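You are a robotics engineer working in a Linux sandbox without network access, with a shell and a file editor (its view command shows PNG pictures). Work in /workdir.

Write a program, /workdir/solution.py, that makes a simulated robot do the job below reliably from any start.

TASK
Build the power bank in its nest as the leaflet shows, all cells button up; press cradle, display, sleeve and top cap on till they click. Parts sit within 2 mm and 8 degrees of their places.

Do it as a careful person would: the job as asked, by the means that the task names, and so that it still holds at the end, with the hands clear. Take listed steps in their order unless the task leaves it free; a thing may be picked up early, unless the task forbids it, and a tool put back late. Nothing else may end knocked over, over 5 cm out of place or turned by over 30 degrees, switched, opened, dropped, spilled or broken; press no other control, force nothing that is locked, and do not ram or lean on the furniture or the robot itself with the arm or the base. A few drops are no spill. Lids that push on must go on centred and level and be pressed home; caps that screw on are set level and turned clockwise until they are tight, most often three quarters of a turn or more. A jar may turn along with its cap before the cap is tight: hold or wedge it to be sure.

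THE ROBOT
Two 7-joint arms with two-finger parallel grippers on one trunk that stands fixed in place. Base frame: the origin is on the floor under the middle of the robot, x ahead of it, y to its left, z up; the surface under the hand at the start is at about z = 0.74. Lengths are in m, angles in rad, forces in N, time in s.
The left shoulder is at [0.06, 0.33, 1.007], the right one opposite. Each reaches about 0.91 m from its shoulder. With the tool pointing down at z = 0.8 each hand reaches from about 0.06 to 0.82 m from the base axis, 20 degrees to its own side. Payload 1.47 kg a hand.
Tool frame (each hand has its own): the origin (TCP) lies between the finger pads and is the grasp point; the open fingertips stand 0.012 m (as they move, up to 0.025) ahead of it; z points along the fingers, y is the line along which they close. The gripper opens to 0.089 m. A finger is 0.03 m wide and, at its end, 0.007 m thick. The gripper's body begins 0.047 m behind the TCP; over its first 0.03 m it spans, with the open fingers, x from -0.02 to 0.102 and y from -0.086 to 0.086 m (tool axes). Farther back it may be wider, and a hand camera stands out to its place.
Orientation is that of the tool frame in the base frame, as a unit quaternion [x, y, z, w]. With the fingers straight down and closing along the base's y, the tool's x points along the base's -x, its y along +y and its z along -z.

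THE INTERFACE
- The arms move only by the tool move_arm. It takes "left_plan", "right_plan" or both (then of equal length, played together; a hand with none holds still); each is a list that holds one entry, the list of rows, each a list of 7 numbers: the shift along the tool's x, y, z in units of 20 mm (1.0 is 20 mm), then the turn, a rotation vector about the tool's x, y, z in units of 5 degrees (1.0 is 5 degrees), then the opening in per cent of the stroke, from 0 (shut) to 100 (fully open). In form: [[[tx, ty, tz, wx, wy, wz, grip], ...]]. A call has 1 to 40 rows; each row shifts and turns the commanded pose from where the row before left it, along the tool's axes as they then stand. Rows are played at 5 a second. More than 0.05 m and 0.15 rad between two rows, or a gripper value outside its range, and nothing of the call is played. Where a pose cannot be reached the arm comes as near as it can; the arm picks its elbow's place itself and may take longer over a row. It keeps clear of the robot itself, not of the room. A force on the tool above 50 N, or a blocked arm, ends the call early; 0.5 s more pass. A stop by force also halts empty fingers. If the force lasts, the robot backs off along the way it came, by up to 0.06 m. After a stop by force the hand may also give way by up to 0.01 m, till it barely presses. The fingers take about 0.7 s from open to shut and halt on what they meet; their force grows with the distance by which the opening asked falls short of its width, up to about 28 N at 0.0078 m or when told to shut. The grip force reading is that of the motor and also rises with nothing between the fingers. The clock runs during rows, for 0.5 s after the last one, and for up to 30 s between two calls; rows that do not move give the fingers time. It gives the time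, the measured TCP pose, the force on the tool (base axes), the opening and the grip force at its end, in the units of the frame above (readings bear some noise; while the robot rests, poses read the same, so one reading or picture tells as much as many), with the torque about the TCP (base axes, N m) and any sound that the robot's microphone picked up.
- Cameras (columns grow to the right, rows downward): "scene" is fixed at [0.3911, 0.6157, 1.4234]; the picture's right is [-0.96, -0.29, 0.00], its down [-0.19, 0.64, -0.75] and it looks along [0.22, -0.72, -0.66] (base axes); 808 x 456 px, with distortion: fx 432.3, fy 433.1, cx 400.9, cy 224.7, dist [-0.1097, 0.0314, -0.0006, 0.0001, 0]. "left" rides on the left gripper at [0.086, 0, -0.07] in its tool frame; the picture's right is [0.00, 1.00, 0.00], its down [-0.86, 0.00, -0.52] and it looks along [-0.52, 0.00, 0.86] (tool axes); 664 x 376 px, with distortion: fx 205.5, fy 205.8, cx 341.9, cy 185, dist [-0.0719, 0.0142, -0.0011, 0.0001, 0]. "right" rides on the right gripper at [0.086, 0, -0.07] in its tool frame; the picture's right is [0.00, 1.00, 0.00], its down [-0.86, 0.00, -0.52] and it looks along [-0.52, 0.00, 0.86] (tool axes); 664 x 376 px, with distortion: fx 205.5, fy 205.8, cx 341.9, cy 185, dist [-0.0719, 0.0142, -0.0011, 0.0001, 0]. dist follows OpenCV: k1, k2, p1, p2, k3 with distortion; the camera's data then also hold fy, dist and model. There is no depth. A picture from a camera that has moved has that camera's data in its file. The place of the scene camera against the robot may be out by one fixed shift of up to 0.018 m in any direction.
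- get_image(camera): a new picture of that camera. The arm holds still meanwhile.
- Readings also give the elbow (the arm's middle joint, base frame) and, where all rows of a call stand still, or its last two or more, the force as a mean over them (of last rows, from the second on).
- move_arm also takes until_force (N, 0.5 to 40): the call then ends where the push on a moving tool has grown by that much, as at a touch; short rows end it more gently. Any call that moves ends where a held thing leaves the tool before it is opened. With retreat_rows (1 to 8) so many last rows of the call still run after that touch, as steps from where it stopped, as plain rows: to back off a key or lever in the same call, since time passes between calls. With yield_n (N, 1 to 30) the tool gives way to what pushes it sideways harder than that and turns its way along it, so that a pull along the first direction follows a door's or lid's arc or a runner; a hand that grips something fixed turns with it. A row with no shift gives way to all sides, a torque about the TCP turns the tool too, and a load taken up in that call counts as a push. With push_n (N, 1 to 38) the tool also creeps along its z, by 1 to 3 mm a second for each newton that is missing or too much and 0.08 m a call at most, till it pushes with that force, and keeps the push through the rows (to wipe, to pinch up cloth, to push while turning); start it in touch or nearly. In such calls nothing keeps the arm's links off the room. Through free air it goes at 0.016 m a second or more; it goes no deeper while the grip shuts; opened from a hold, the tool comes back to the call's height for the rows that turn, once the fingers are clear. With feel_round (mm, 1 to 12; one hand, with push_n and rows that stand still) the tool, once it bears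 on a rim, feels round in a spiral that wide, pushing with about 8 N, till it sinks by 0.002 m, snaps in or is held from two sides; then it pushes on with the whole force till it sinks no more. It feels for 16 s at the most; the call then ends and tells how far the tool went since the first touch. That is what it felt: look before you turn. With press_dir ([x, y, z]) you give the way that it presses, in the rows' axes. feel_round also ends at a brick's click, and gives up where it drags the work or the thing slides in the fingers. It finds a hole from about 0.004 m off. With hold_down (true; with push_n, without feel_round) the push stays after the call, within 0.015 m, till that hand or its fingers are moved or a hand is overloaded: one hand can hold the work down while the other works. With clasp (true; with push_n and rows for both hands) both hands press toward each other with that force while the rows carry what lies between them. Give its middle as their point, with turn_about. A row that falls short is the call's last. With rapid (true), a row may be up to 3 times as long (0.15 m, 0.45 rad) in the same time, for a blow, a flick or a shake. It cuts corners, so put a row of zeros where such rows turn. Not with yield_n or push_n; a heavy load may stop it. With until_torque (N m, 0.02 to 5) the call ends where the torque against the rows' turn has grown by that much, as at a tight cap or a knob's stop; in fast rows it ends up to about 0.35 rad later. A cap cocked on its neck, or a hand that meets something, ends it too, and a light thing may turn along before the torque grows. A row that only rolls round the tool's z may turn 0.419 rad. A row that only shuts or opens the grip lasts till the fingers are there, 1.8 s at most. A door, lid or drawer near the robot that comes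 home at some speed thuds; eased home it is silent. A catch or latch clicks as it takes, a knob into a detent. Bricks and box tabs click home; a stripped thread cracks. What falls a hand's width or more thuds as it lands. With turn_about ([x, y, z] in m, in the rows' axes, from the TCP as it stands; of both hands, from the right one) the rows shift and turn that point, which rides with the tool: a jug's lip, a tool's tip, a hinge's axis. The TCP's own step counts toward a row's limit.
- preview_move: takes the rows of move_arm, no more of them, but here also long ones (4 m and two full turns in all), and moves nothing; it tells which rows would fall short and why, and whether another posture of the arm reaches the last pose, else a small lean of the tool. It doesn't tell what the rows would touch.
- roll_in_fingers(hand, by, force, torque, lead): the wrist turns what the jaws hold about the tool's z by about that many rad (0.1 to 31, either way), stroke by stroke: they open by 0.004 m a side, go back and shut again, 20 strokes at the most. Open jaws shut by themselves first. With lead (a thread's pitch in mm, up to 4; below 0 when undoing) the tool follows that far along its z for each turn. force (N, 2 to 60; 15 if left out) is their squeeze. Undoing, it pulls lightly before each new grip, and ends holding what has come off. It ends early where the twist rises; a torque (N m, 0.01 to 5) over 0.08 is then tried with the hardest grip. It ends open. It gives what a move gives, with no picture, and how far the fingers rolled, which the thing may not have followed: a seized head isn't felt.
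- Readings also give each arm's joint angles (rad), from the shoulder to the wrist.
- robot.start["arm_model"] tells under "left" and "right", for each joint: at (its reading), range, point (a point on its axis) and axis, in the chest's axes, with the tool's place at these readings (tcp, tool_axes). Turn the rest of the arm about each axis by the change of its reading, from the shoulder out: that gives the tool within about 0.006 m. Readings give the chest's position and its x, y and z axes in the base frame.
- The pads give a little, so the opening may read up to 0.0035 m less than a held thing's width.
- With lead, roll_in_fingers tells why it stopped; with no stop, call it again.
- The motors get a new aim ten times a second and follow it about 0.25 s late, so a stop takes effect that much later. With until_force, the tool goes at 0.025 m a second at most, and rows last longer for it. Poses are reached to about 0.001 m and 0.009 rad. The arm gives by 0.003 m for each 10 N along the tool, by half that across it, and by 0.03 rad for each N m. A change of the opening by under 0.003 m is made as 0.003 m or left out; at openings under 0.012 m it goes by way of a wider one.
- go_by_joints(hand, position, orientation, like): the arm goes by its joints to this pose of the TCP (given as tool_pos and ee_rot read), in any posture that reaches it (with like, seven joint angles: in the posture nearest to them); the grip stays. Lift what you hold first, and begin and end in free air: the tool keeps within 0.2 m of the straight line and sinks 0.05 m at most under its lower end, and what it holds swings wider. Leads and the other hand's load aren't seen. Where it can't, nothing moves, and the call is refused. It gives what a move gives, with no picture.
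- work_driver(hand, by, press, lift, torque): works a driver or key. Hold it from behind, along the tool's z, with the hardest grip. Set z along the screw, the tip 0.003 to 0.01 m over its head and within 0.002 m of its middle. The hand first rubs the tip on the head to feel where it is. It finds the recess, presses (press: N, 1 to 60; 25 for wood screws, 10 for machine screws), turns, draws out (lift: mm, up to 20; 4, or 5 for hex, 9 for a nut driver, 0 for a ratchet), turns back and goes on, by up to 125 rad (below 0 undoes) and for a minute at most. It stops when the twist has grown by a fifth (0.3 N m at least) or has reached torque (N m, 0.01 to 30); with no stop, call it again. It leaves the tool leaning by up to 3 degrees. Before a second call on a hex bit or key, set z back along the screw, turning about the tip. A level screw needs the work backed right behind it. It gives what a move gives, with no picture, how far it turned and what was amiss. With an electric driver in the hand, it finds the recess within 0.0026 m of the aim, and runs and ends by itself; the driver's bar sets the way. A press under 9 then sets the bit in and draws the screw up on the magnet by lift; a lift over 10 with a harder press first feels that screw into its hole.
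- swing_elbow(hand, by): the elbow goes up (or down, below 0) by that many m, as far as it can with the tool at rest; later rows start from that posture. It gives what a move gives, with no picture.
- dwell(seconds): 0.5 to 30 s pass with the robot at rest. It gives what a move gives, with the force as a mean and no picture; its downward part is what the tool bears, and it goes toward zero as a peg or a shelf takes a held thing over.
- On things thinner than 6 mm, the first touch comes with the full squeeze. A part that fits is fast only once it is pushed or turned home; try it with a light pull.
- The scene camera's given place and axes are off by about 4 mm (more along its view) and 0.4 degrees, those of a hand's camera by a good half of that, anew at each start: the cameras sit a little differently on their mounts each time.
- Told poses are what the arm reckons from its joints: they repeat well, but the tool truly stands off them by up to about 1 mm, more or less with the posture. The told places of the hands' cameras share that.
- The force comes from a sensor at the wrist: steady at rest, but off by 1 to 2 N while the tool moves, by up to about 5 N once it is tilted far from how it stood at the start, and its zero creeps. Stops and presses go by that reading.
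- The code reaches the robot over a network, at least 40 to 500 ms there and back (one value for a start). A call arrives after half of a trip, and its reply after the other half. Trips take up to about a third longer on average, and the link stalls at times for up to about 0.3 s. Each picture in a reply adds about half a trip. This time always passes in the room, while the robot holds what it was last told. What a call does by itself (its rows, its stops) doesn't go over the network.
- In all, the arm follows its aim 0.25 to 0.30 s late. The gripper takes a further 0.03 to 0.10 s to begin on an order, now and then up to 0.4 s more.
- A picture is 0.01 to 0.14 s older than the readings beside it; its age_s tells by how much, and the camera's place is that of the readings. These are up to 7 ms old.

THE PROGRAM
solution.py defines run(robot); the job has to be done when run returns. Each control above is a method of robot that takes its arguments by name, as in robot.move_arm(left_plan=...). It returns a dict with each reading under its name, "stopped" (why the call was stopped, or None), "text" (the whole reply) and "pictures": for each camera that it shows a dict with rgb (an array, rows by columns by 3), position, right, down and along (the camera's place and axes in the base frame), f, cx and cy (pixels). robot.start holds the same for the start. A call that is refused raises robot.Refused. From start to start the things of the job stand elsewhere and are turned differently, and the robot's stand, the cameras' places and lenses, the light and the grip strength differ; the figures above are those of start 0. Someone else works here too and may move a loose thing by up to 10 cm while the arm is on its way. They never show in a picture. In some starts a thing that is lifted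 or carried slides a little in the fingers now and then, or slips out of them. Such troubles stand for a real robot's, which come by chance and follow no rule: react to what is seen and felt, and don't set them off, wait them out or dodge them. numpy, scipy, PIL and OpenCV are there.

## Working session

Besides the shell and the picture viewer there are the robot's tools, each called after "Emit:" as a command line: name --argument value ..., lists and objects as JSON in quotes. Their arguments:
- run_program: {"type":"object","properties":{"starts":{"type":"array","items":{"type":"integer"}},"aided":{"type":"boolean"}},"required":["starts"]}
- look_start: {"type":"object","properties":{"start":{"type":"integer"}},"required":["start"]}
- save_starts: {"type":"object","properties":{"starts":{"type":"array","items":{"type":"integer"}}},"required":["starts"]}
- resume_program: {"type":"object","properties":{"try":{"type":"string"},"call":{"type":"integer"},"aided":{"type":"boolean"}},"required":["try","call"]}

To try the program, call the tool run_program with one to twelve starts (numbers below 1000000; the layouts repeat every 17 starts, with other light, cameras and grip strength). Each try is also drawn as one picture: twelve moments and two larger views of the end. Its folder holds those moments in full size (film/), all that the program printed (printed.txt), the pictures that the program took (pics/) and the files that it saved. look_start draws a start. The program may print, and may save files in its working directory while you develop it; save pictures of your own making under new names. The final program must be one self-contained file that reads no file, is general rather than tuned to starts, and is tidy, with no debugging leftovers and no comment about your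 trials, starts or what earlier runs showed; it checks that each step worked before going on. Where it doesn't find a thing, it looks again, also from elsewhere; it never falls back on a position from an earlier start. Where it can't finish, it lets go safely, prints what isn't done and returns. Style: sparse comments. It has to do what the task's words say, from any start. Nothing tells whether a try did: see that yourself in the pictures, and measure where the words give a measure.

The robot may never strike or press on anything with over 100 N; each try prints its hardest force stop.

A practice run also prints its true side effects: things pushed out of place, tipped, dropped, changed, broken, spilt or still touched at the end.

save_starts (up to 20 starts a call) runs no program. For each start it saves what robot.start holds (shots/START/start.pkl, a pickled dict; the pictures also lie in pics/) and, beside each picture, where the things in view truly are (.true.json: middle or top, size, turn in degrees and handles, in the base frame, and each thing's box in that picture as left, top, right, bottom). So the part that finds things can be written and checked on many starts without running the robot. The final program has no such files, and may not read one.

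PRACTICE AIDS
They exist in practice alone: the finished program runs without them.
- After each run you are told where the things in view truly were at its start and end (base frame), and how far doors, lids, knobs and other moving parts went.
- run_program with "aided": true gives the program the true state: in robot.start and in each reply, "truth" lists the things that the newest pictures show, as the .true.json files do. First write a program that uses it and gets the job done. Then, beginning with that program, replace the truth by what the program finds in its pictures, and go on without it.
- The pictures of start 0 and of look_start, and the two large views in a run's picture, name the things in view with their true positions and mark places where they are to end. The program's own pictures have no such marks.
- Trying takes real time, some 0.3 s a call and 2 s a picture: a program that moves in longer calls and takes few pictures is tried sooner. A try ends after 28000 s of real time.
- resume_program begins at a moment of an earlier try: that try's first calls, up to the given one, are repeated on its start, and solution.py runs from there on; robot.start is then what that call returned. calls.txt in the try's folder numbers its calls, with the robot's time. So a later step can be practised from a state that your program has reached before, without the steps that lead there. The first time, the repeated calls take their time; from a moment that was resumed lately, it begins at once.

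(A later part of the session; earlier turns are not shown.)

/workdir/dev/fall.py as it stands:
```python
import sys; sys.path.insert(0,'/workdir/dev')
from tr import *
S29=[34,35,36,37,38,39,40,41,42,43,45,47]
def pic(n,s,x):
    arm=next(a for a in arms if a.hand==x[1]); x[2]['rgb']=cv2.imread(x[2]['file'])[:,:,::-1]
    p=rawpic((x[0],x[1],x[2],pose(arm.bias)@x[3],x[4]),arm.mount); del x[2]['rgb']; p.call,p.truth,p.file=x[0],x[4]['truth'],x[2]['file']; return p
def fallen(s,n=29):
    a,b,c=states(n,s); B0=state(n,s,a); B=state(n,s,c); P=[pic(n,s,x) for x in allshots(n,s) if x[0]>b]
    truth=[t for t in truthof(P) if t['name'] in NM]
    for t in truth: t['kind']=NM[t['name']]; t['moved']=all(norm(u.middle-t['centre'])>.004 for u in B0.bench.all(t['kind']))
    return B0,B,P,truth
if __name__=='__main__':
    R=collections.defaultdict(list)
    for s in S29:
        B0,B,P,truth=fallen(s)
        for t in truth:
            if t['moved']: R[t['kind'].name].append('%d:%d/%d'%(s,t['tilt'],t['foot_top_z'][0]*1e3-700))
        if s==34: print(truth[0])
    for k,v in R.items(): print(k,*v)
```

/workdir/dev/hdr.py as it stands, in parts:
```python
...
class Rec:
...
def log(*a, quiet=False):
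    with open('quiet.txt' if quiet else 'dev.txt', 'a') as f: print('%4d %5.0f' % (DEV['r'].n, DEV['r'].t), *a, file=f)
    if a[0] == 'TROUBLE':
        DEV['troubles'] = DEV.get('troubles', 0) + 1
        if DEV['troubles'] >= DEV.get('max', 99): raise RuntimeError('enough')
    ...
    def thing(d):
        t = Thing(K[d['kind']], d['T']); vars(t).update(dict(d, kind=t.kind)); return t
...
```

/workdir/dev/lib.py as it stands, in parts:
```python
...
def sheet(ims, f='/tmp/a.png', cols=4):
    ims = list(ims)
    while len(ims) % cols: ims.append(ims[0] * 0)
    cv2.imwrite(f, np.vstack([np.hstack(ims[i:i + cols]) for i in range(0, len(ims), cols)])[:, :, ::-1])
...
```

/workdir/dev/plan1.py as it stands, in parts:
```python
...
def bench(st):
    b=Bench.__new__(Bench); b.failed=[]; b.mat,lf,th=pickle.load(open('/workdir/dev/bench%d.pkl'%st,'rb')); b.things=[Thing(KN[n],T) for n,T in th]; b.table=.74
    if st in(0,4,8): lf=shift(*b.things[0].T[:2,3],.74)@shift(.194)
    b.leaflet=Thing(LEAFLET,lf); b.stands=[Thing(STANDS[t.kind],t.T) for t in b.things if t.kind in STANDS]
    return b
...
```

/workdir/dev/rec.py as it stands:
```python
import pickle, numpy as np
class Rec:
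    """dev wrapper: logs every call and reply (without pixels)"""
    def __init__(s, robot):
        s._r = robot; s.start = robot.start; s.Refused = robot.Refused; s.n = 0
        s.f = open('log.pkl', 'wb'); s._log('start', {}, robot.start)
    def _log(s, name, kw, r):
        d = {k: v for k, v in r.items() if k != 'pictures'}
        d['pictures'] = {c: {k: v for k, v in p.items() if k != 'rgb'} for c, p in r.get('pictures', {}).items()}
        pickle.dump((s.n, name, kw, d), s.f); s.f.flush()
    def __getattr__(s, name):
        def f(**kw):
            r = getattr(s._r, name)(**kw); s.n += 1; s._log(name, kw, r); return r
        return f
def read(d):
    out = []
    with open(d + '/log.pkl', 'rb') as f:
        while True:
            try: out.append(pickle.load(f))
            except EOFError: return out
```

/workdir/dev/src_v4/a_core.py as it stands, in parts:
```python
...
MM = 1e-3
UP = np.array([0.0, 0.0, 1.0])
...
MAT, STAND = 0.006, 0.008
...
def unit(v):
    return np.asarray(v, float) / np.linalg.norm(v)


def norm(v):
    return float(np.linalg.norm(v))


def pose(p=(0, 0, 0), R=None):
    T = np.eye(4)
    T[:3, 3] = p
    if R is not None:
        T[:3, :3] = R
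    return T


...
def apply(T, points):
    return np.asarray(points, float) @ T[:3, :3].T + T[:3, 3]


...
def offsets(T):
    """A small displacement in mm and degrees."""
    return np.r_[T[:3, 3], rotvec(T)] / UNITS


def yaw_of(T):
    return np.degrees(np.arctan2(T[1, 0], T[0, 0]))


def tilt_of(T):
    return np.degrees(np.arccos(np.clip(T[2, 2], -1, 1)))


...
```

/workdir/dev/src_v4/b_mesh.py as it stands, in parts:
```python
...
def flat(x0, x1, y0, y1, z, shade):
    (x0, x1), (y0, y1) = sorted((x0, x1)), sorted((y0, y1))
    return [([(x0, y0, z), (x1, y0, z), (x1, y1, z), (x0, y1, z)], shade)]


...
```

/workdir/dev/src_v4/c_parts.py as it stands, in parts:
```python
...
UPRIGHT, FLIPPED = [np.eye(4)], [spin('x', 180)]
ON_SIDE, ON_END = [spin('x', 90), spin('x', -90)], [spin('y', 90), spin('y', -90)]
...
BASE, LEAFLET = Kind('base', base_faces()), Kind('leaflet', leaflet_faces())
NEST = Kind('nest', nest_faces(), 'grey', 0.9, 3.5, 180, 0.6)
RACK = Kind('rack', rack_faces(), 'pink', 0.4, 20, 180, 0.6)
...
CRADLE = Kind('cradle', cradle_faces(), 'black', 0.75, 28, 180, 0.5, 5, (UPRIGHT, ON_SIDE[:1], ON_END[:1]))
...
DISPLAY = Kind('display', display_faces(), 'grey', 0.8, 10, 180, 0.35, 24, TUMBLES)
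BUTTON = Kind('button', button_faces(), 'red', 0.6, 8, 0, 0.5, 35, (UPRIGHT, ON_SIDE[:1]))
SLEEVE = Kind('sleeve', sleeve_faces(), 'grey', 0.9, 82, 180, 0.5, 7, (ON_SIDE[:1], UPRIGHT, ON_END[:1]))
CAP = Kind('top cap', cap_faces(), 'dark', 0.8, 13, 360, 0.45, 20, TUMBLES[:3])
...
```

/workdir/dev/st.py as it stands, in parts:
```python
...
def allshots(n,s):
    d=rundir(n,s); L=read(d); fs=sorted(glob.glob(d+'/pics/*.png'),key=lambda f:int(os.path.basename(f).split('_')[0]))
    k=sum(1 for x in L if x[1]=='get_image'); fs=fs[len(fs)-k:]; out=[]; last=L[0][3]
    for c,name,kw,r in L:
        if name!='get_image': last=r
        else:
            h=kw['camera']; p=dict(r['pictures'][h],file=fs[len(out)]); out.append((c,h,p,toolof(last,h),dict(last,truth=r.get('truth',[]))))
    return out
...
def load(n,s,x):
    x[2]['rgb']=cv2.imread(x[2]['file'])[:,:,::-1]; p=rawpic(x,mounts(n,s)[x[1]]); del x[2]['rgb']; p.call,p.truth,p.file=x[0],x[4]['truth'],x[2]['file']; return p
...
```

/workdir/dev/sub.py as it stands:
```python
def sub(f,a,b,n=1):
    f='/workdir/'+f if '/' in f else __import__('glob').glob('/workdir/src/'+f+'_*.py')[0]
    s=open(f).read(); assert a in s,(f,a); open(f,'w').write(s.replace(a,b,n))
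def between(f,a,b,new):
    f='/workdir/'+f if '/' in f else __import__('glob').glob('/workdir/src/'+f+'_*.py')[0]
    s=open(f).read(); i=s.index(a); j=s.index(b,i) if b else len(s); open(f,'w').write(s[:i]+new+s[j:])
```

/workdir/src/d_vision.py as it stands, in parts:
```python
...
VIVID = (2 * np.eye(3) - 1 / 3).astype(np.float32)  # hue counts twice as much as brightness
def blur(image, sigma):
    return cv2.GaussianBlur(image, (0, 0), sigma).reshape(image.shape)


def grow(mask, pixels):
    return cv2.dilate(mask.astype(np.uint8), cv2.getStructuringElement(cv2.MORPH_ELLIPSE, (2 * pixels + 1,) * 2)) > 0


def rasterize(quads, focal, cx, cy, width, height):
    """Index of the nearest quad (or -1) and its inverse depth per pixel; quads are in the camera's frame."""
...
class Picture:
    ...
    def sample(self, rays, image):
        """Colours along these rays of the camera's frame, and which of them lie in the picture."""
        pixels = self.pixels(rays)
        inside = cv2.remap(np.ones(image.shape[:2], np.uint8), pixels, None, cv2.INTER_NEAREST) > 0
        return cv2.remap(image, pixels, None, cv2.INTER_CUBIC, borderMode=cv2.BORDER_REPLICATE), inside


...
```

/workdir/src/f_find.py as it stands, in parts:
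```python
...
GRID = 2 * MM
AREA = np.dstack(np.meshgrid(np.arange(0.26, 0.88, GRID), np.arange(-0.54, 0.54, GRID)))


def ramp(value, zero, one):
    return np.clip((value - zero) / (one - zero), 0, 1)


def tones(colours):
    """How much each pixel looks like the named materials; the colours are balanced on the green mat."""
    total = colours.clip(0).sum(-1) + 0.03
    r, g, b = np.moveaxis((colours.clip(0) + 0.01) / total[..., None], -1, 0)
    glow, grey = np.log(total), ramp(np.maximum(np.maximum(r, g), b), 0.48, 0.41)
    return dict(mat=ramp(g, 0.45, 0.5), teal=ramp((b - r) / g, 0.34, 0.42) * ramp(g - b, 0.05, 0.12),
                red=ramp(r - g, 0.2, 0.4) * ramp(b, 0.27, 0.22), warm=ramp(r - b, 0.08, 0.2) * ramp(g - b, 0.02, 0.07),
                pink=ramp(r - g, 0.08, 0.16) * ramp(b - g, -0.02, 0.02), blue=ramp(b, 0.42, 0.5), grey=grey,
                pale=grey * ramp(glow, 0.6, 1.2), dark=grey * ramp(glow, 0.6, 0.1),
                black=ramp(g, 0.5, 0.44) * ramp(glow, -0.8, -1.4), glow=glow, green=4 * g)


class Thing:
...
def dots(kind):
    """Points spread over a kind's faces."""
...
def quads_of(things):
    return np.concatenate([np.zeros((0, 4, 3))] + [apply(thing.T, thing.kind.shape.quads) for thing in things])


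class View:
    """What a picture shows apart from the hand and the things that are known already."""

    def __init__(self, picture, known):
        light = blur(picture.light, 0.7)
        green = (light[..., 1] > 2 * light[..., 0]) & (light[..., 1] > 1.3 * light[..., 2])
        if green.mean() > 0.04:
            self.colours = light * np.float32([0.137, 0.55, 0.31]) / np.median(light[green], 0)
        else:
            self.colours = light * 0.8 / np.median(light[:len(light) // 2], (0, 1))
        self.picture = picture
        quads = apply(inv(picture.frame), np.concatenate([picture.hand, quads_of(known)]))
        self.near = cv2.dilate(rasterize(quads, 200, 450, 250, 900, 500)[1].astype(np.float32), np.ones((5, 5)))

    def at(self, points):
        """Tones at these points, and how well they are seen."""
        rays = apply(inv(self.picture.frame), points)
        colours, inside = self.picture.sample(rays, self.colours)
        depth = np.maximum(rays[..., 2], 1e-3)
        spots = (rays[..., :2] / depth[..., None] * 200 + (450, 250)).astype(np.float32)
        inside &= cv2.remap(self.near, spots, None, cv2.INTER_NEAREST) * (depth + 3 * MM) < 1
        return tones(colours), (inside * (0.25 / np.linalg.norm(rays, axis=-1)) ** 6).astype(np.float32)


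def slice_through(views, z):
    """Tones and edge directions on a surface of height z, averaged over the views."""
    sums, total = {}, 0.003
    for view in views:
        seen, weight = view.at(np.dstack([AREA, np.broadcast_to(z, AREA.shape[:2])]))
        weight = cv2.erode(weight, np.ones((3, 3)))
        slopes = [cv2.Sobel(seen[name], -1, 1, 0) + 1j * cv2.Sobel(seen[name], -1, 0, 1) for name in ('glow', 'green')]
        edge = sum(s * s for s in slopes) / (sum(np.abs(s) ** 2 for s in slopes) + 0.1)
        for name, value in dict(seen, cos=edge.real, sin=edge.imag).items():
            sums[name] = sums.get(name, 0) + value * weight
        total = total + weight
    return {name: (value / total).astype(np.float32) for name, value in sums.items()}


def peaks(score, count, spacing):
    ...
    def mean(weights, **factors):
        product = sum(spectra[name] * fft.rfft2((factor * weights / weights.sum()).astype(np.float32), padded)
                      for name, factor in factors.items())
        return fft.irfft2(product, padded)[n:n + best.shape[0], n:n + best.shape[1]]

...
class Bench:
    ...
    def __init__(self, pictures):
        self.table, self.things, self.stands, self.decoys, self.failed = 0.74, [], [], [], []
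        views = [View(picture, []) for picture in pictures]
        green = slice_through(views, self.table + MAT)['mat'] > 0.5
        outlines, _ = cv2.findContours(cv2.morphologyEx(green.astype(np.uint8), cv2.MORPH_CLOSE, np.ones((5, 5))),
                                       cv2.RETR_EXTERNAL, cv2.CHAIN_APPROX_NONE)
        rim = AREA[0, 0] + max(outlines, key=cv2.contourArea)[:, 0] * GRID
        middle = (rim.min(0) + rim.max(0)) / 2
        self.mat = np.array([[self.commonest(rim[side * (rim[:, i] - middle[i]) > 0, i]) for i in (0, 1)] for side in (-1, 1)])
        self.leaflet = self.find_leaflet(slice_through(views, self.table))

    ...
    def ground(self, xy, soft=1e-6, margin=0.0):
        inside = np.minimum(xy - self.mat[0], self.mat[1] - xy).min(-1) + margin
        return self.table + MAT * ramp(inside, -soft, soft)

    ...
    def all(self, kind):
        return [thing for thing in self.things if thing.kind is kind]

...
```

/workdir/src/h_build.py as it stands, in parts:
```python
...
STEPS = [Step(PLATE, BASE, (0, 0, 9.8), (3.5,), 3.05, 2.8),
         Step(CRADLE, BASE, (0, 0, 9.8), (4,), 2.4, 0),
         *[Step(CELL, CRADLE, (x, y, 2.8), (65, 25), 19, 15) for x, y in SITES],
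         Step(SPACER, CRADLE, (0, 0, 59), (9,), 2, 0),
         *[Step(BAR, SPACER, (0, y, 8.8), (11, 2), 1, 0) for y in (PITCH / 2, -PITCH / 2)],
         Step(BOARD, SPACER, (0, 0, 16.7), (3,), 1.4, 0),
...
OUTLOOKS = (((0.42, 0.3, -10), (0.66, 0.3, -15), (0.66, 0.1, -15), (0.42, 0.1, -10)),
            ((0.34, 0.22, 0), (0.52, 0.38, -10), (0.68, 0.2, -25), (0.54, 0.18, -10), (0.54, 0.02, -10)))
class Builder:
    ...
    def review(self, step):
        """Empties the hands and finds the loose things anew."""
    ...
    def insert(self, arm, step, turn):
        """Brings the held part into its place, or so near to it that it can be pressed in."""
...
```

View /tmp/a.png

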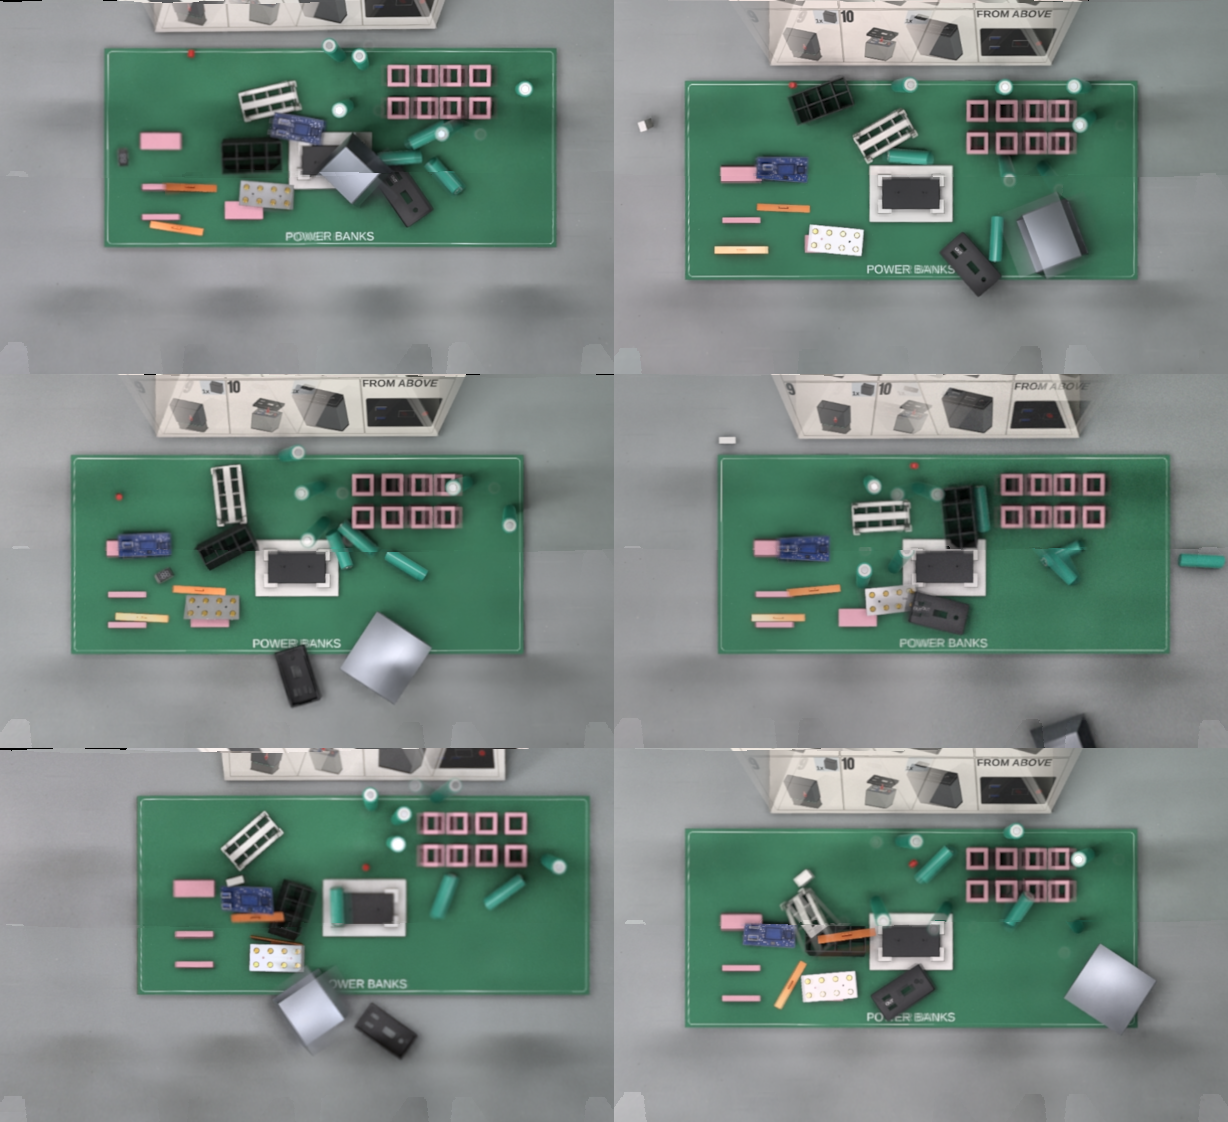

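```bash
cd /workdir && cat > dev/fall2.py <<'EOF'
import sys; sys.path.insert(0,'/workdir/dev')
import lib
from fall import *
LINES=[]
lib.log=lambda *a,quiet=False: LINES.append(' '.join(map(str,a)))
def agree(t,u):
    a,b=t['tilt'],tilt_of(u.T)
    if u.kind in (CRADLE,SLEEVE,BUTTON): a,b=min(a,180-a),min(b,180-b)
    return norm(u.middle-t['centre'])<.004 and abs(a-b)<8
def one(s):
    B0,B,P,truth=fallen(s); b=B.bench; t0=time.time(); LINES.clear(); rounds=[]
    B.put_aside=lambda: None
    def survey(o): rounds.append(1); return dict.fromkeys(P[:8] if o is OUTLOOKS[0] else P[8:])
    B.survey=survey; B.review(STEPS[0]); out=[]; loose=[u for u in b.things if u.kind not in (NEST,BASE,RACK)]
    for t in truth:
        u=min(b.all(t['kind']),key=lambda u:norm(u.middle-t['centre']),default=None)
        if u is None or not agree(t,u): out.append('MISS %s %s t%d'%(t['name'].split()[-1],(np.array(t['centre'])*1e3).astype(int),t['tilt'])+(' <- %s t%d'%((u.middle*1e3).astype(int),tilt_of(u.T)) if u and not any(agree(x,u) for x in truth if x['kind'] is u.kind) else ''))
    for k in (SLEEVE,CAP,BUTTON,DISPLAY,RACK):
        if not any(t['kind'] is k for t in truth) and (k is not RACK or not b.all(k)): out.append('?%s %s'%(k.name,[((u.middle*1e3).astype(int).tolist(),round(tilt_of(u.T))) for u in b.all(k)]))
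    print(s,'%.0fs r%d'%(time.time()-t0,len(rounds)),'; '.join(out),flush=True)
    open('/tmp/fall%d.txt'%s,'w').write('\n'.join(LINES)); pickle.dump([(u.kind.name,u.T) for u in b.things],open('/tmp/fall%d.pkl'%s,'wb'))
if __name__=='__main__':
    import multiprocessing as mp
    with mp.Pool(2) as p: p.map(one,list(map(int,sys.argv[1:])) or S29,1)
EOF
timeout 570 python3 dev/fall2.py
```

```text
34 42s r1 MISS plate [568  61 754] t9 <- [567  61 755] t0; MISS bar [579 175 755] t8 <- [580 175 749] t0; MISS cap [780 174 751] t90 <- [780 174 751] t0; ?sleeve [([606, -71, 769], 90)]; ?top cap [([567, -143, 752], 0)]
35 43s r1 MISS cell [628  19 755] t90 <- [630  15 772] t110; MISS board [607 208 756] t6 <- [608 210 760] t0; ?sleeve [([505, -196, 769], 90)]; ?top cap [([465, -74, 752], 0)]
36 50s r1 MISS plate [512 142 754] t20 <- [511 141 755] t0; MISS cell [598 -51 758] t96 <- [603 -49 760] t72; MISS cell [616 -77 755] t90 <- [618 -77 761] t106; ?sleeve [([443, -114, 769], 90)]; ?top cap [([407, 15, 746], 5)]
37 55s r1 MISS plate [521  44 757] t16 <- [551 -11 748] t12; MISS cell [ 570 -209  767] t113 <- [ 570 -208  767] t66; MISS board [599 175 757] t9 <- [600 176 759] t0; ?top cap [([506, -24, 752], 0)]
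38 47s r2 MISS cell [622 -47 765] t90 <- [ 657 -101  763] t18; MISS bar [569  48 749] t124 <- [605  74 749] t0; MISS bar [612  80 765] t25 <- [605  74 749] t0; MISS board [636  95 764] t20 <- [631  71 756] t0; MISS cradle [617  27 760] t0 <- [ 830 -239  761] t90; ?sleeve [([470, -4, 764], 89)]; ?top cap [([436, -118, 746], 0)]
39 106s r2 MISS spacer [610 165 774] t27; MISS bar [570 111 778] t0 <- [567 115 757] t0; MISS board [580 228 757] t17 <- [580 227 760] t0; MISS cradle [570 126 760] t0 <- [ 792 -131  761] t89; MISS display [666 176 751] t180 <- [666 176 750] t0
40 87s r2 MISS plate [563 101 759] t10; MISS bar [508 297 749] t124; MISS board [547 271 756] t13 <- [545 271 755] t0; ?sleeve [([415, 119, 767], 93)]; ?top cap [([510, -81, 752], 0)]
42 40s r1 MISS cell [ 618 -302  755] t90 <- [ 638 -311  776] t162; MISS cell [ 606 -184  755] t90 <- [ 609 -167  755] t90; MISS board [677 203 756] t14 <- [675 204 759] t0; MISS cradle [688  56 765] t163 <- [686  56 760] t0; MISS sleeve [ 600 -241  780] t73 <- [ 596 -242  769] t90; MISS cell [ 687 -165  773] t90 <- [ 681 -169  771] t58; MISS cap [656 -80 755] t0 <- [654 -79 751] t0
41 82s r1 MISS plate [519 171 753] t12 <- [517 172 756] t0; MISS bar [486 288 757] t11 <- [484 289 750] t0; MISS board [619 278 757] t18 <- [616 279 760] t0; MISS cradle [662  45 767] t90 <- [791 -89 762] t90; ?sleeve [([552, 76, 787], 0)]; ?top cap [([481, -88, 753], 0)]
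43 61s r2 MISS cell [ 628 -154  768] t64 <- [ 631 -151  768] t64; MISS cell [586 -61 765] t90 <- [589 -58 765] t86; MISS spacer [647  92 756] t0 <- [644 100 756] t2; MISS bar [521 180 752] t69; MISS board [612 152 763] t18 <- [611 151 760] t0; MISS cradle [555  39 766] t7 <- [562 -53 737] t4; ?sleeve [([567, -166, 770], 90)]; ?top cap [([559, 35, 753], 0)]
45 59s r2 MISS bar [511 181 749] t124; MISS board [586 202 759] t18 <- [584 203 759] t0; MISS cap [620 -41 751] t90 <- [615 -41 750] t0; MISS display [664  66 761] t180 <- [605 -82 750] t0; ?sleeve [([382, -177, 764], 90)]; ?top cap [([488, -245, 751], 0)]
47 62s r2 MISS plate [566  18 753] t17; MISS board [614 105 756] t7 <- [615 105 751] t0; MISS display [691  10 758] t56 <- [554  -9 750] t0; ?sleeve [([341, -246, 762], 90)]; ?top cap [([589, -341, 752], 0)]
```

```bash
cd /workdir && cat > /tmp/c.py <<'EOF'
import sys; sys.path.insert(0,'/workdir/dev')
from fall import *
RAYS=np.dstack([*np.meshgrid(np.arange(-450,450),np.arange(-250,250)),np.full((500,900),200)])/800
ims=[]
for s,i in [(41,3),(37,7),(43,2)]:
    B0,B,P,truth=fallen(s); R=[pic(29,s,x) for x in allshots(29,s)[:8]]
    want={3:(.42,.1),7:(.42,-.3),2:(.66,.1)}[i]
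    p=min(P[:8],key=lambda p:norm(p.tool[:2,3]-want)); e=min(R,key=lambda r:norm(r.frame-p.frame))
    (now,a),(then,b)=(q.sample(apply(inv(q.frame)@p.frame,RAYS),View(q,[]).colours) for q in (p,e))
    d=np.linalg.norm(np.log((now.clip(0)+.03)/(then.clip(0)+.03))@VIVID,axis=2)*a*b
    print(s,offsets(inv(p.frame)@e.frame),np.percentile(d[a&b],[50,80,90]))
    ims+=[cv2.resize((255*(now.clip(0,3)/3)**.45).astype(np.uint8),None,fx=.7,fy=.7),cv2.resize(np.dstack([(255*d.clip(0,1)).astype(np.uint8)]*3),None,fx=.7,fy=.7)]
sheet(ims,cols=2)
EOF
python3 /tmp/c.py
```

```text
41 [-0.627  1.024 -1.044  0.193  0.049  0.106] [0.118 0.377 1.607]
37 [-0.428 -0.259 -0.139 -0.129  0.202 -0.249] [0.144 0.238 0.649]
43 [ 0.346 -0.732 -1.522  0.042 -0.097 -0.05 ] [0.167 0.277 0.899]
```

View /tmp/a.png

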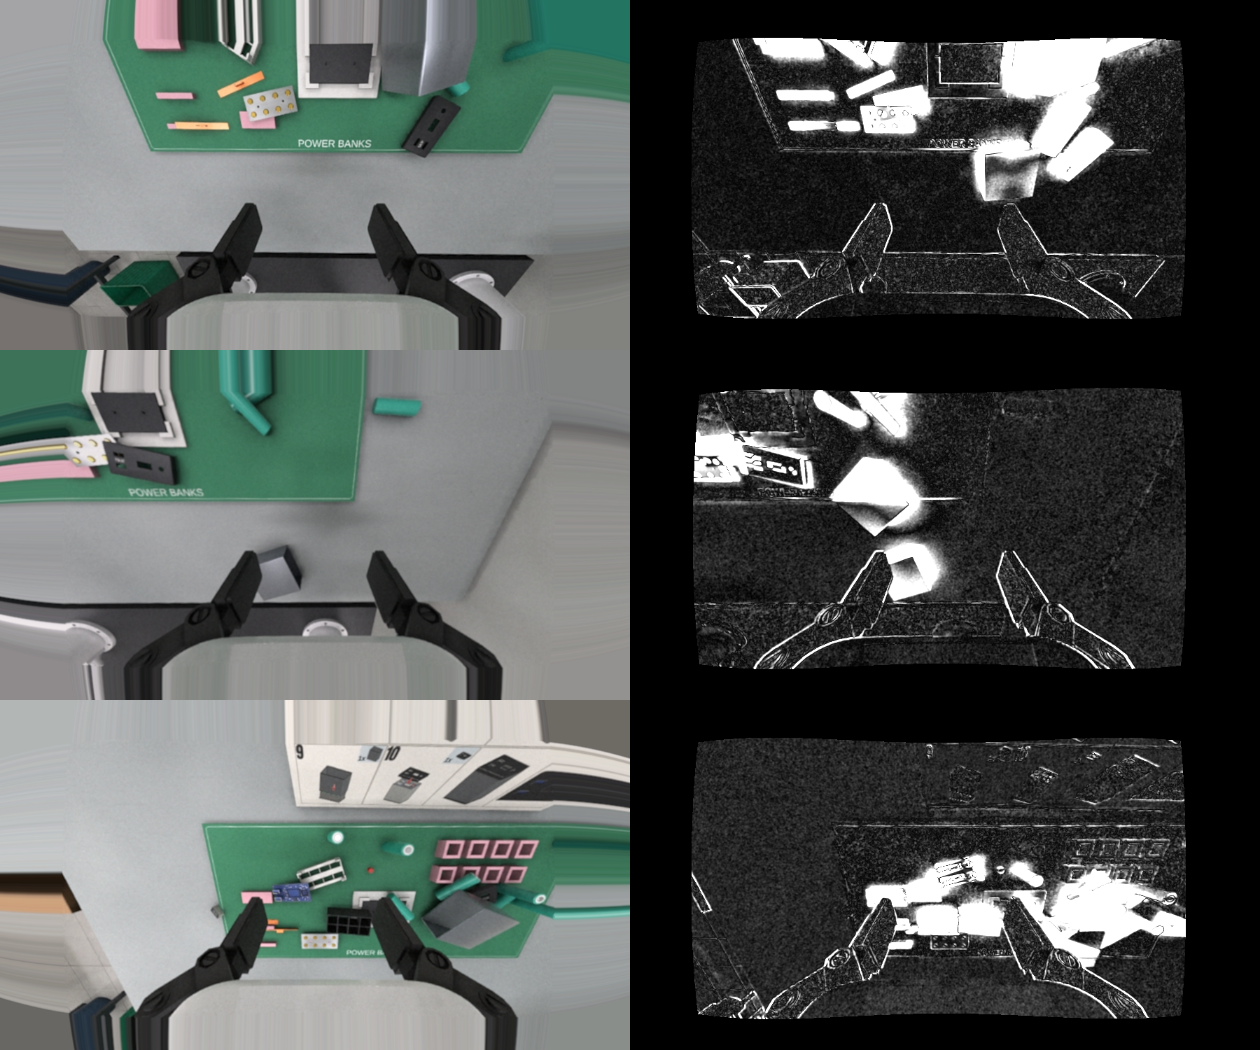

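```bash
cd /workdir && cp -r src dev/src_v5 && cat > /tmp/e.py <<'EOF'
import sys; sys.path.insert(0,'/workdir/dev')
from sub import *
sub('f','''AREA = np.dstack(np.meshgrid(np.arange(0.26, 0.88, GRID), np.arange(-0.54, 0.54, GRID)))
''','''AREA = np.dstack(np.meshgrid(np.arange(0.2, 0.88, GRID), np.arange(-0.56, 0.56, GRID)))
RAYS = np.dstack([*np.meshgrid(np.arange(-450, 450), np.arange(-250, 250)), np.full((500, 900), 200)]) / 800
''')
sub('f','''black=ramp(g, 0.5, 0.44) * ramp(glow, -0.8, -1.4), glow=glow, green=4 * g)''',
'''black=ramp(g, 0.5, 0.44) * ramp(glow, -0.8, -1.4), dim=ramp(glow, -0.4, -0.8), glow=glow, green=4 * g)''')
between('f','class View:','def slice_through','''def balanced(picture):
    light = blur(picture.light, 0.7)
    green = (light[..., 1] > 2 * light[..., 0]) & (light[..., 1] > 1.3 * light[..., 2])
    if green.mean() > 0.04:
        return light * np.float32([0.137, 0.55, 0.31]) / np.median(light[green], 0)
    return light * 0.8 / np.median(light[:len(light) // 2], (0, 1))


class View:
    """What a picture shows apart from the hand and the things that are known already."""

    def __init__(self, picture, known):
        self.picture, self.colours = picture, balanced(picture)
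        self.near = self.draw(np.concatenate([picture.hand, quads_of(known)]))

    def draw(self, quads):
        near = rasterize(apply(inv(self.picture.frame), quads), 200, 450, 250, 900, 500)[1]
        return cv2.dilate(near.astype(np.float32), np.ones((5, 5)))

    def locate(self, rays):
        """Where points of the camera's frame lie among the RAYS, and how well they are seen."""
        depth = np.maximum(rays[..., 2], 1e-3)
        spots = (rays[..., :2] / depth[..., None] * 200 + (450, 250)).astype(np.float32)
        free = cv2.remap(self.near, spots, None, cv2.INTER_NEAREST) * (depth + 3 * MM) < 1
        return spots, (free * (0.25 ** 2 / np.einsum('...i,...i', rays, rays)) ** 3).astype(np.float32)

    def at(self, points):
        """Tones at these points, and how well they are seen."""
        rays = apply(inv(self.picture.frame), points)
        colours, inside = self.picture.sample(rays, self.colours)
        return tones(colours), inside * self.locate(rays)[1]


class Traces:
    """Where the views have a kind's colour and differ from the first pictures: from -1 for no to 1 for yes."""

    def __init__(self, bench, kind, views):
        def without(things, others):
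            return [t for t in things if not any(o.kind is t.kind and norm(o.middle - t.middle) < 5 * MM for o in others)]

        self.bench, self.kind, self.maps = bench, kind, {}
        gone, come = quads_of(without(bench.at_first, bench.things)), quads_of(without(bench.things, bench.at_first))
        for view, earlier in itertools.product(views, bench.first_pictures):
            step = inv(earlier.frame) @ view.picture.frame
            if norm(offsets(step)) < 8:
                now, inside = view.picture.sample(RAYS, view.colours)
                then, tone = earlier.sample(apply(step, RAYS), balanced(earlier))[0], tones(now)
                change = np.linalg.norm(np.log((now.clip(0) + 0.03) / (then.clip(0) + 0.03)) @ VIVID, axis=2)
                change = np.where(view.draw(come), 0.45, np.maximum(ramp(change, 0.3, 0.7), view.draw(gone) > 0))
                colour = tone[kind.tone] + tone['grey'] * (kind.tone in ('pale', 'dark')) + tone['dim'] * (kind is SLEEVE)
                self.maps[view] = (inside * (2 * change * np.minimum(colour, 1) - 1)).astype(np.float32)
        face = np.array([(1, a, b) for a in (-0.75, -0.25, 0.25, 0.75) for b in (-0.75, -0.25, 0.25, 0.75)])
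        box = np.concatenate([np.roll(side * face, axis, 1) for axis in range(3) for side in (-1, 1)])
        self.box, self.patches = box * kind.size / 2, np.trunc(box) * kind.size.prod() / kind.size / 32

    def cover(self, middles, turns):
        """The mean trace inside the outlines of the kind's box at these poses, and the size of the outlines."""
        points = (middles[:, None] + self.box @ turns.transpose(0, 2, 1)).astype(np.float32)
        trace, size, total = 0, 1e-9, 1e-9
        for view in sorted(self.maps, key=lambda view: norm(view.picture.frame[:3, 3] - middles[0]))[:4]:
            spots, weight = view.locate(apply(inv(view.picture.frame), points))
            weight = weight ** 0.25
            area = np.abs(unit(middles[0] - view.picture.frame[:3, 3]) @ turns @ self.patches.T)
            trace += (area * weight * cv2.remap(self.maps[view], spots, None, cv2.INTER_LINEAR)).sum(1)
            size, total = size + area.sum(1) * weight.max(), total + weight.max()
        return trace / size, size / total

    def seeds(self):
        heights = self.bench.ground(AREA[::2, ::2]) + self.kind.size.min() / 2 + np.reshape((0, 0.02, 0.05, 0.085), (4, 1, 1))
        slices = []
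        for z in heights:
            trace, total = 0, 0.3
            for view, image in self.maps.items():
                spots, weight = view.locate(apply(inv(view.picture.frame), np.dstack([AREA[::2, ::2], z])))
                seen = cv2.remap(image, spots, None, cv2.INTER_LINEAR)
                trace, total = trace + weight ** 0.25 * seen.clip(0), total + weight ** 0.25 * np.abs(seen)
            slices.append(blur((trace / total) ** 2, np.median(self.kind.size) / 6 / GRID))
        for spot in peaks(np.max(slices, 0) ** 0.7, 4, self.kind.size.max() / 4):
            yield np.r_[AREA[::2, ::2][spot], heights[(np.argmax(slices, 0)[spot], *spot)]]

    def guesses(self):
        """Breeds poses that cover the traces, one brood for each side that may be up."""
        random, size = np.random.default_rng(0), self.kind.size
        known = np.concatenate([apply(thing.T, dots(thing.kind)) for thing in self.bench.things + self.bench.stands])
        for seed in self.seeds() if self.maps else ():
            floor, broods = self.bench.ground(seed[:2], margin=-0.03), []
            perch = known[np.linalg.norm(known[:, :2] - seed[:2], axis=1) < size.max() / 2, 2].max(initial=floor + 2 * MM)
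            for rest in (UPRIGHT, ON_SIDE, ON_END)[:3 if self.kind.period else 2]:
                turns = Rotation.from_rotvec(np.outer(random.uniform(0, 7, 1200), UP)).as_matrix() @ rest[0][:3, :3]
                middles = seed + random.normal(0, size.max() / 6, (1200, 3)) * (1, 1, 0.5)
                for spread in (1, 1, 1, 0.7, 0.7, 0.5, 0.5, 0.3, 0):
                    depth = np.abs(turns[:, 2]) @ size / 2
                    middles[:, 2] = np.clip(middles[:, 2] - depth, floor - 2 * MM, perch) + depth
                    trace, area = self.cover(middles, turns)
                    worth = (trace + 0.4 - 0.15 * np.arccos(np.abs(turns[:, 2]).max(1) - 1e-9)) * area
                    best = np.repeat(np.argsort(-worth)[:50], 12)
                    noise = random.normal(0, spread, (600, 6)) * (np.arange(600) % 12 > 0)[:, None]
                    middles = middles[best] + noise[:, :3] * size.max() / 25
                    turns = Rotation.from_rotvec(0.13 * noise[:, 3:]).as_matrix() @ turns[best]
                broods.append((worth.max(), trace[best[0]], pose(middles[0], turns[0]) @ pose(-self.kind.shape.middle)))
            for worth, trace, T in sorted(broods, key=lambda brood: -brood[0]):
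                if worth > 0.7 * max(brood[0] for brood in broods):
                    yield (1 + trace) / 2, T


''')
sub('f','''        self.table, self.things, self.stands, self.decoys, self.failed = 0.74, [], [], [], []
''','''        self.table, self.things, self.stands, self.decoys, self.failed = 0.74, [], [], [], []
        self.first_pictures, self.at_first = pictures, []
''')
EOF
python3 /tmp/e.py; cat >> dev/fall.py <<'EOF'
def prepared(s,n=29):
    B0,B,P,truth=fallen(s,n); b=B.bench; b.at_first=B0.bench.things; b.first_pictures=[pic(n,s,x) for x in allshots(n,s)[:8]]
    return B,P,truth
EOF
cat > /tmp/c.py <<'EOF'
import sys; sys.path.insert(0,'/workdir/dev')
from fall import *
for s in map(int,sys.argv[1:]):
    B,P,truth=prepared(s); b=B.bench; found=[Thing(KN[n],T) for n,T in pickle.load(open('/tmp/fall%d.pkl'%s,'rb'))]
    found=[u for u in found if u.kind in (NEST,BASE,RACK,SLEEVE,CAP) or any(t['kind'] is u.kind and norm(u.middle-t['centre'])<.008 for t in truth)]
    for t in [t for t in truth if t['moved']]+[dict(kind=SLEEVE,centre=u.middle,tilt=tilt_of(u.T),yaw=yaw_of(u.T)) for u in found if u.kind is SLEEVE]:
        k=t['kind']; b.things=[u for u in found if u.kind is not k or norm(u.middle-t['centre'])>.008]; t0=time.time()
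        tr=Traces(b,k,[View(p,b.things+[b.leaflet]) for p in P[:8]]); G=list(tr.guesses())
        print(s,k.name.split()[-1],'t%d'%t['tilt'],'%.0fs'%(time.time()-t0),*['| %.2f %s t%d'%(h,((Thing(k,T).middle-t['centre'])*1e3).round().astype(int),tilt_of(T)) for h,T in G[:4]],len(G))
EOF
mkdir -p dev/fall0; cp /tmp/fall*.pkl dev/fall0/; python3 /tmp/c.py 36 41
```

```text
36 plate t20 3s | 0.91 [-149  -71    0] t20 | 0.89 [-148  -76    1] t17 | 0.88 [-149  -68    4] t19 | 0.92 [ -88 -369    4] t24 12
36 cell t96 2s | 0.62 [ 2  0 -2] t88 | 0.62 [4 0 5] t91 | 0.58 [ 5 -7 -1] t85 | 0.55 [ 8 -3 17] t62 5
36 cell t90 2s | 0.63 [-3 -1  2] t91 | 0.64 [-2  0  2] t88 | 0.63 [-1 -2  2] t87 | 0.62 [-3 -2  3] t88 4
36 cell t90 2s | 0.71 [-1 -1  1] t86 | 0.71 [-2 -2 -1] t89 | 0.61 [12 18 -1] t89 | 0.63 [15  6 24] t24 5
36 bar t0 3s | 0.81 [0 1 0] t12 | 0.80 [0 0 0] t70 | 0.81 [ 0  2 -1] t10 | 0.80 [0 2 1] t112 8
36 bar t0 3s | 0.78 [ 0  6 -1] t3 | 0.79 [1 5 0] t88 | 0.77 [ 0  5 -1] t1 | 0.79 [1 3 0] t90 9
36 board t0 3s | 0.67 [ 0 -3 -6] t0 | 0.67 [ 0 -4 -5] t1 | 0.67 [ 0 -4 -5] t1 | 0.67 [ 0 -3 -4] t0 4
36 button t0 2s | 0.58 [0 0 0] t89 | 0.59 [0 0 1] t1 | 0.58 [0 0 1] t89 | 0.60 [0 0 1] t0 8
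36 cradle t3 3s | 0.73 [-2 -1 -3] t1 | 0.72 [4 3 5] t90 | 0.73 [2 1 3] t4 | 0.72 [3 1 6] t88 8
36 display t0 3s | 0.97 [-127 -423    0] t112 | 0.91 [-133 -424   -2] t8 | 0.92 [-132 -422    2] t32 | 0.97 [-129 -424   -3] t3 12
36 sleeve t89 3s | 0.81 [ 3 -5  0] t92 | 0.73 [17  6 13] t6 | 0.72 [  9 -15  19] t88 | 0.81 [ 2 -4  1] t94 12
41 plate t12 3s | 0.95 [-113 -175    6] t19 | 0.94 [-116 -186    6] t24 | 0.95 [-109 -202    7] t21 | 0.94 [-103 -197   12] t28 8
41 cell t90 2s | 0.57 [6 7 3] t89 | 0.57 [6 6 3] t91 | 0.57 [ 4  4 -1] t90 | 0.56 [7 6 6] t91 4
41 cell t90 2s | 0.63 [-3 -3  2] t87 | 0.63 [-3 -1  0] t91 | 0.50 [81 36  1] t89 | 0.49 [  43 -102   67] t89 5
41 cell t90 2s | 0.59 [2 1 3] t90 | 0.59 [2 0 2] t90 | 0.58 [3 0 4] t93 | 0.58 [2 0 4] t89 4
41 spacer t0 3s | 0.93 [-218 -187    3] t8 | 0.90 [-209 -208   12] t20 | 0.91 [-219 -175   10] t88 | 0.93 [-213 -206    9] t16 11
41 bar t11 3s | 0.86 [-1  2 -3] t20 | 0.85 [ 0  5 -1] t62 | 0.85 [-1  1 -2] t15 | 0.85 [ 0  3 -1] t115 8
41 bar t0 3s | 0.82 [-1  2  0] t2 | 0.80 [ 0 -3  0] t86 | 0.83 [-2  4 -1] t1 | 0.81 [-3  3  1] t98 7
41 board t18 3s | 0.65 [ 0 -1 -1] t0 | 0.65 [-2 -1 -1] t0 | 0.65 [ 0 -3  0] t3 | 0.65 [-1  0 -2] t2 4
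41 cradle t90 3s | 0.50 [ 6 -1 -5] t3 | 0.50 [3 0 1] t96 | 0.50 [ 7  0 -5] t4 | 0.50 [ 0 -2  2] t96 9
41 display t90 3s | 0.97 [-227 -261   -5] t2 | 0.97 [-220 -260   -1] t160 | 0.96 [-222 -252   -2] t86 | 0.97 [-221 -273   -5] t0 12
41 sleeve t0 2s | 0.87 [-154  -85  -21] t90 | 0.77 [-140 -101   -2] t11 | 0.77 [-138 -103    2] t90 | 0.68 [ 25 -95  -9] t89 12
```

```bash
cd /workdir && cat > /tmp/e.py <<'EOF'
import sys; sys.path.insert(0,'/workdir/dev')
from sub import *
sub('f','''                change = np.where(view.draw(come), 0.45, np.maximum(ramp(change, 0.3, 0.7), view.draw(gone) > 0))
''','''                bared = 0.4 + 0.6 * (view.draw(mat) > 0)
                change = np.where(view.draw(come), 0.45, np.where(grow(view.draw(gone) > 0, 3), bared, ramp(change, 0.3, 0.7)))
''')
sub('f','''        for view, earlier in itertools.product(views, bench.first_pictures):
''','''        mat = np.array([flat(*(bench.mat + [[0.005], [-0.005]]).T.flat, bench.table + MAT, '')[0][0]])
        for view, earlier in itertools.product(views, bench.first_pictures):
''')
sub('f','''            trace += (area * weight * cv2.remap(self.maps[view], spots, None, cv2.INTER_LINEAR)).sum(1)
            size, total = size + area.sum(1) * weight.max(), total + weight.max()
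        return trace / size, size / total
''','''            seen = area * weight * cv2.remap(self.maps[view], spots, None, cv2.INTER_LINEAR)
            yes, no = yes + seen.clip(0).sum(1), no - seen.clip(None, 0).sum(1)
        return yes, no
''')
sub('f','''        trace, size, total = 0, 1e-9, 1e-9
''','''        yes = no = 1e-9
''')
sub('f','The mean trace inside the outlines of the kind\'s box at these poses, and the size of the outlines.','How much of the outlines of the kind\'s box at these poses lies on traces, and how much beside them.')
sub('f','''                    trace, area = self.cover(middles, turns)
                    worth = (trace + 0.4 - 0.15 * np.arccos(np.abs(turns[:, 2]).max(1) - 1e-9)) * area
''','''                    yes, no = self.cover(middles, turns)
                    worth = yes * (1 - 0.1 * np.arccos(np.abs(turns[:, 2]).max(1) - 1e-9)) - 0.6 * no
''')
sub('f',"trace[best[0]], pose","(yes / (yes + no))[best[0]], pose")
sub('f',"for worth, trace, T in sorted","for worth, share, T in sorted")
sub('f',"yield (1 + trace) / 2, T","yield share, T")
EOF
python3 /tmp/e.py; python3 /tmp/c.py 36 41 | cut -c1-150 & python3 /tmp/c.py 47 40 | cut -c1-150; wait
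```

```text
36 plate t20 3s | 0.98 [-2 -6  3] t2 | 0.96 [-1  1  8] t17 | 0.99 [-1 -4  1] t2 | 0.96 [-1 -8  6] t12 9
36 cell t96 2s | 0.87 [ 3 -2  4] t101 | 0.82 [ 3 -1  6] t94 | 0.85 [ 2 -2  3] t100 | 0.82 [ 4 -2  5] t101 4
36 cell t90 2s | 0.93 [-3 -1  2] t87 | 0.93 [-3 -1  2] t87 | 0.87 [-4 -2  1] t86 | 0.90 [-4 -2  1] t85 4
36 cell t90 2s | 0.87 [-1  0  1] t88 | 0.87 [-2 -2  0] t90 | 0.72 [12 19  6] t101 | 0.85 [13  6 24] t28 5
36 bar t0 3s | 0.98 [ 0 -1 -1] t12 | 0.93 [-1  1  1] t116 | 0.97 [ 0  1 -1] t10 | 0.95 [-1  0  1] t120 8
36 bar t0 3s | 0.96 [ 0  4 -2] t0 | 0.95 [ 1  7 -1] t90 | 0.97 [ 0  4 -2] t0 | 0.96 [1 4 0] t92 8
36 board t0 3s | 0.87 [ 0 -4 -4] t0 | 0.86 [-1 -5 -6] t5 | 0.86 [-1 -5 -6] t5 | 0.86 [ 0 -3 -6] t3 4
36 button t0 2s | 0.79 [0 0 0] t11 | 0.74 [0 0 1] t92 | 0.79 [ 0  0 -1] t10 | 0.74 [0 0 1] t87 8
36 cradle t3 3s | 0.97 [1 1 1] t4 | 0.95 [2 0 4] t91 | 0.97 [ 0  0 -1] t3 | 0.97 [4 3 6] t89 9
36 display t0 3s | 0.97 [-1  1  0] t4 | 0.97 [-1  1  1] t103 | 0.99 [-135 -231   -5] t0 | 1.00 [-137 -232   -5] t87 11
36 sleeve t89 3s | 0.90 [ 1 -2 -1] t87 | 0.85 [18  5 13] t5 | 0.84 [17  7 14] t89 | 0.90 [ 2 -3 -2] t91 12
41 plate t12 3s | 0.98 [  59 -181   14] t2 | 0.97 [  59 -179   12] t151 | 0.99 [ 149 -125   19] t13 | 0.99 [ 132 -131   24] t23 9
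41 cell t90 2s | 0.80 [5 7 6] t80 | 0.77 [ 6 -9 23] t41 | 0.88 [5 5 4] t93 | 0.79 [4 6 5] t79 5
41 cell t90 2s | 0.68 [-4 -2  1] t89 | 0.68 [-3 -2  2] t93 | 0.46 [16 14 12] t109 | 1.00 [  38 -106   74] t59 4
41 cell t90 2s | 0.78 [0 0 1] t89 | 0.79 [0 0 2] t91 | 0.74 [2 1 4] t83 | 0.75 [3 1 6] t89 4
41 spacer t0 3s | 0.94 [ -43 -195   12] t2 | 0.99 [ -62 -203   36] t84 | 0.98 [ -47 -202   19] t92 | 1.00 [  41 -147   17] t9 11
41 bar t11 3s | 0.99 [-1  0 -2] t18 | 0.98 [-1  1 -2] t57 | 0.98 [-1  4 -2] t21 | 0.98 [ 0  1 -2] t121 8
41 bar t0 3s | 0.95 [-1  1  0] t3 | 0.94 [ 0 -3  1] t98 | 0.95 [-2  4 -1] t1 | 0.94 [-1 -1  0] t97 7
41 board t18 3s | 0.92 [ 1 -4  2] t5 | 0.87 [4 0 7] t58 | 0.91 [ 0 -1 -1] t6 | 0.87 [4 0 8] t122 8
41 cradle t90 3s | 0.49 [ 8 -1 -5] t3 | 0.50 [6 0 1] t96 | 0.50 [ 0 -3 -5] t7 | 0.49 [7 0 2] t83 7
41 display t90 3s | 1.00 [ -65 -275   -1] t1 | 1.00 [ -68 -273    2] t90 | 1.00 [ -63 -275    4] t93 | 0.95 [ -90 -281    1] t10 12
41 sleeve t0 3s | 0.93 [ 26 -97  -6] t89 | 0.95 [  17 -102    4] t91 | 0.97 [  20 -101    2] t4 | 0.92 [ 25 -97  -6] t90 12
47 plate t17 3s | 0.98 [-3 -7  4] t1 | 0.91 [-211 -326   -6] t9 | 0.92 [-206 -323   -2] t17 | 0.83 [-192 -326   26] t126 6
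47 cell t90 2s | 0.90 [-1  0  1] t92 | 0.89 [-1  0  1] t89 | 0.45 [ 33 -15  57] t113 | 0.89 [-1  0  1] t89 4
47 cell t0 2s | 0.62 [-2 -1 -1] t1 | 0.60 [ 0  1 -1] t1 | 0.56 [3 3 1] t12 | 0.63 [-1 -1  0] t2 4
47 cell t68 2s | 0.86 [ 1  0 -4] t74 | 0.79 [9 2 5] t62 | 0.85 [ 1  0 -4] t106 | 0.77 [11  2  5] t58 7
47 spacer t0 3s | 0.98 [ 2 -3 11] t17 | 0.91 [-1 -4 13] t139 | 0.83 [-97  -5   6] t10 | 0.81 [-106   -1    9] t85 8
47 bar t0 3s | 0.98 [ 1 -1 -2] t1 | 0.98 [0 0 0] t75 | 0.99 [ 0  0 -2] t4 | 0.97 [ 0  0 -1] t99 8
47 bar t0 3s | 0.87 [ 0 -5 -2] t0 | 0.75 [ 0 -4 -2] t4 | 0.68 [-1 -2 -1] t93 | 0.74 [-12 -82   1] t106 6
47 board t7 3s | 0.70 [ 3 -6  7] t135 | 0.74 [-5 -5 -6] t0 | 0.78 [-1 -4  3] t9 | 0.68 [5 1 8] t144 7
47 button t0 2s | 0.77 [0 1 0] t14 | 0.74 [ 0  0 -1] t75 | 0.77 [0 1 0] t13 | 0.73 [ 0  0 -1] t104 8
47 cradle t0 3s | 0.98 [ 1 -3 -2] t0 | 0.95 [ 5 -1  8] t69 | 0.98 [3 0 1] t4 | 0.96 [ 5 -1  6] t90 8
47 display t56 3s | 0.95 [-131  -10   -5] t1 | 0.98 [-130  -12   -5] t154 | 0.97 [-128   -9   -1] t86 | 0.94 [-126   17   -2] t4 12
47 sleeve t89 3s | 1.00 [ 1 -2  2] t90 | 0.89 [18  3 23] t18 | 0.89 [21  8 20] t89 | 0.99 [ 0 -1  2] t90 12
40 plate t10 3s | 0.95 [-3 -4  7] t13 | 0.92 [-5 -3 12] t25 | 0.93 [-3 -4  9] t5 | 0.91 [-181   -2  -13] t7 6
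40 cell t90 2s | 0.89 [-2  1 -1] t89 | 0.83 [2 3 1] t91 | 0.85 [3 1 3] t93 | 0.82 [73 68 17] t9 4
40 cell t90 2s | 0.92 [0 1 3] t88 | 0.93 [ 1 -1  2] t92 | 0.94 [ 0 -1  3] t92 | 0.89 [0 4 3] t89 4
40 cell t90 2s | 0.81 [2 3 3] t95 | 0.82 [0 2 3] t85 | 0.60 [  1 -44  47] t18 3
40 cell t90 2s | 0.89 [1 0 0] t92 | 0.89 [1 0 0] t88 | 0.49 [25 -9  4] t87 | 0.54 [24 15  7] t74 4
40 spacer t6 3s | 0.98 [4 8 8] t17 | 0.91 [ 1 -9 10] t52 | 0.85 [-4 17 36] t122 | 0.96 [-1  7  8] t3 11
40 bar t0 3s | 0.91 [-2  7  1] t5 | 0.95 [-1 -1  1] t114 | 0.93 [-2  7  0] t22 | 0.93 [-2 -1  2] t118 8
40 bar t124 3s | 0.74 [-3 -3  2] t90 | 0.67 [-2 -4  1] t3 | 0.83 [  65 -195    8] t98 | 0.77 [  44 -195    8] t6 8
40 board t13 3s | 0.84 [-4 -4 -3] t5 | 0.83 [-5  1  7] t47 | 0.85 [-3 -3 -3] t3 | 0.83 [-5  1  7] t127 7
40 button t180 2s | 0.67 [-241  175    5] t114 | 0.67 [-242  176    6] t52 | 0.80 [0 0 1] t94 | 0.81 [0 0 0] t3 8
40 cradle t0 3s | 0.93 [-1 -1  0] t2 | 0.88 [-6  0  6] t89 | 0.93 [-2 -1  2] t4 | 0.92 [ 2 -2  6] t91 8
40 display t0 3s | 0.95 [ -50 -164   16] t18 | 0.93 [ -55 -161   17] t20 | 0.97 [ -53 -164   18] t58 | 0.93 [ -53 -164   17] t143 12
40 sleeve t92 3s | 0.83 [ 6  7 -4] t90 | 0.71 [10 18 17] t8 | 0.73 [20  5 23] t83 | 0.83 [ 6  6 -2] t90 9
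```

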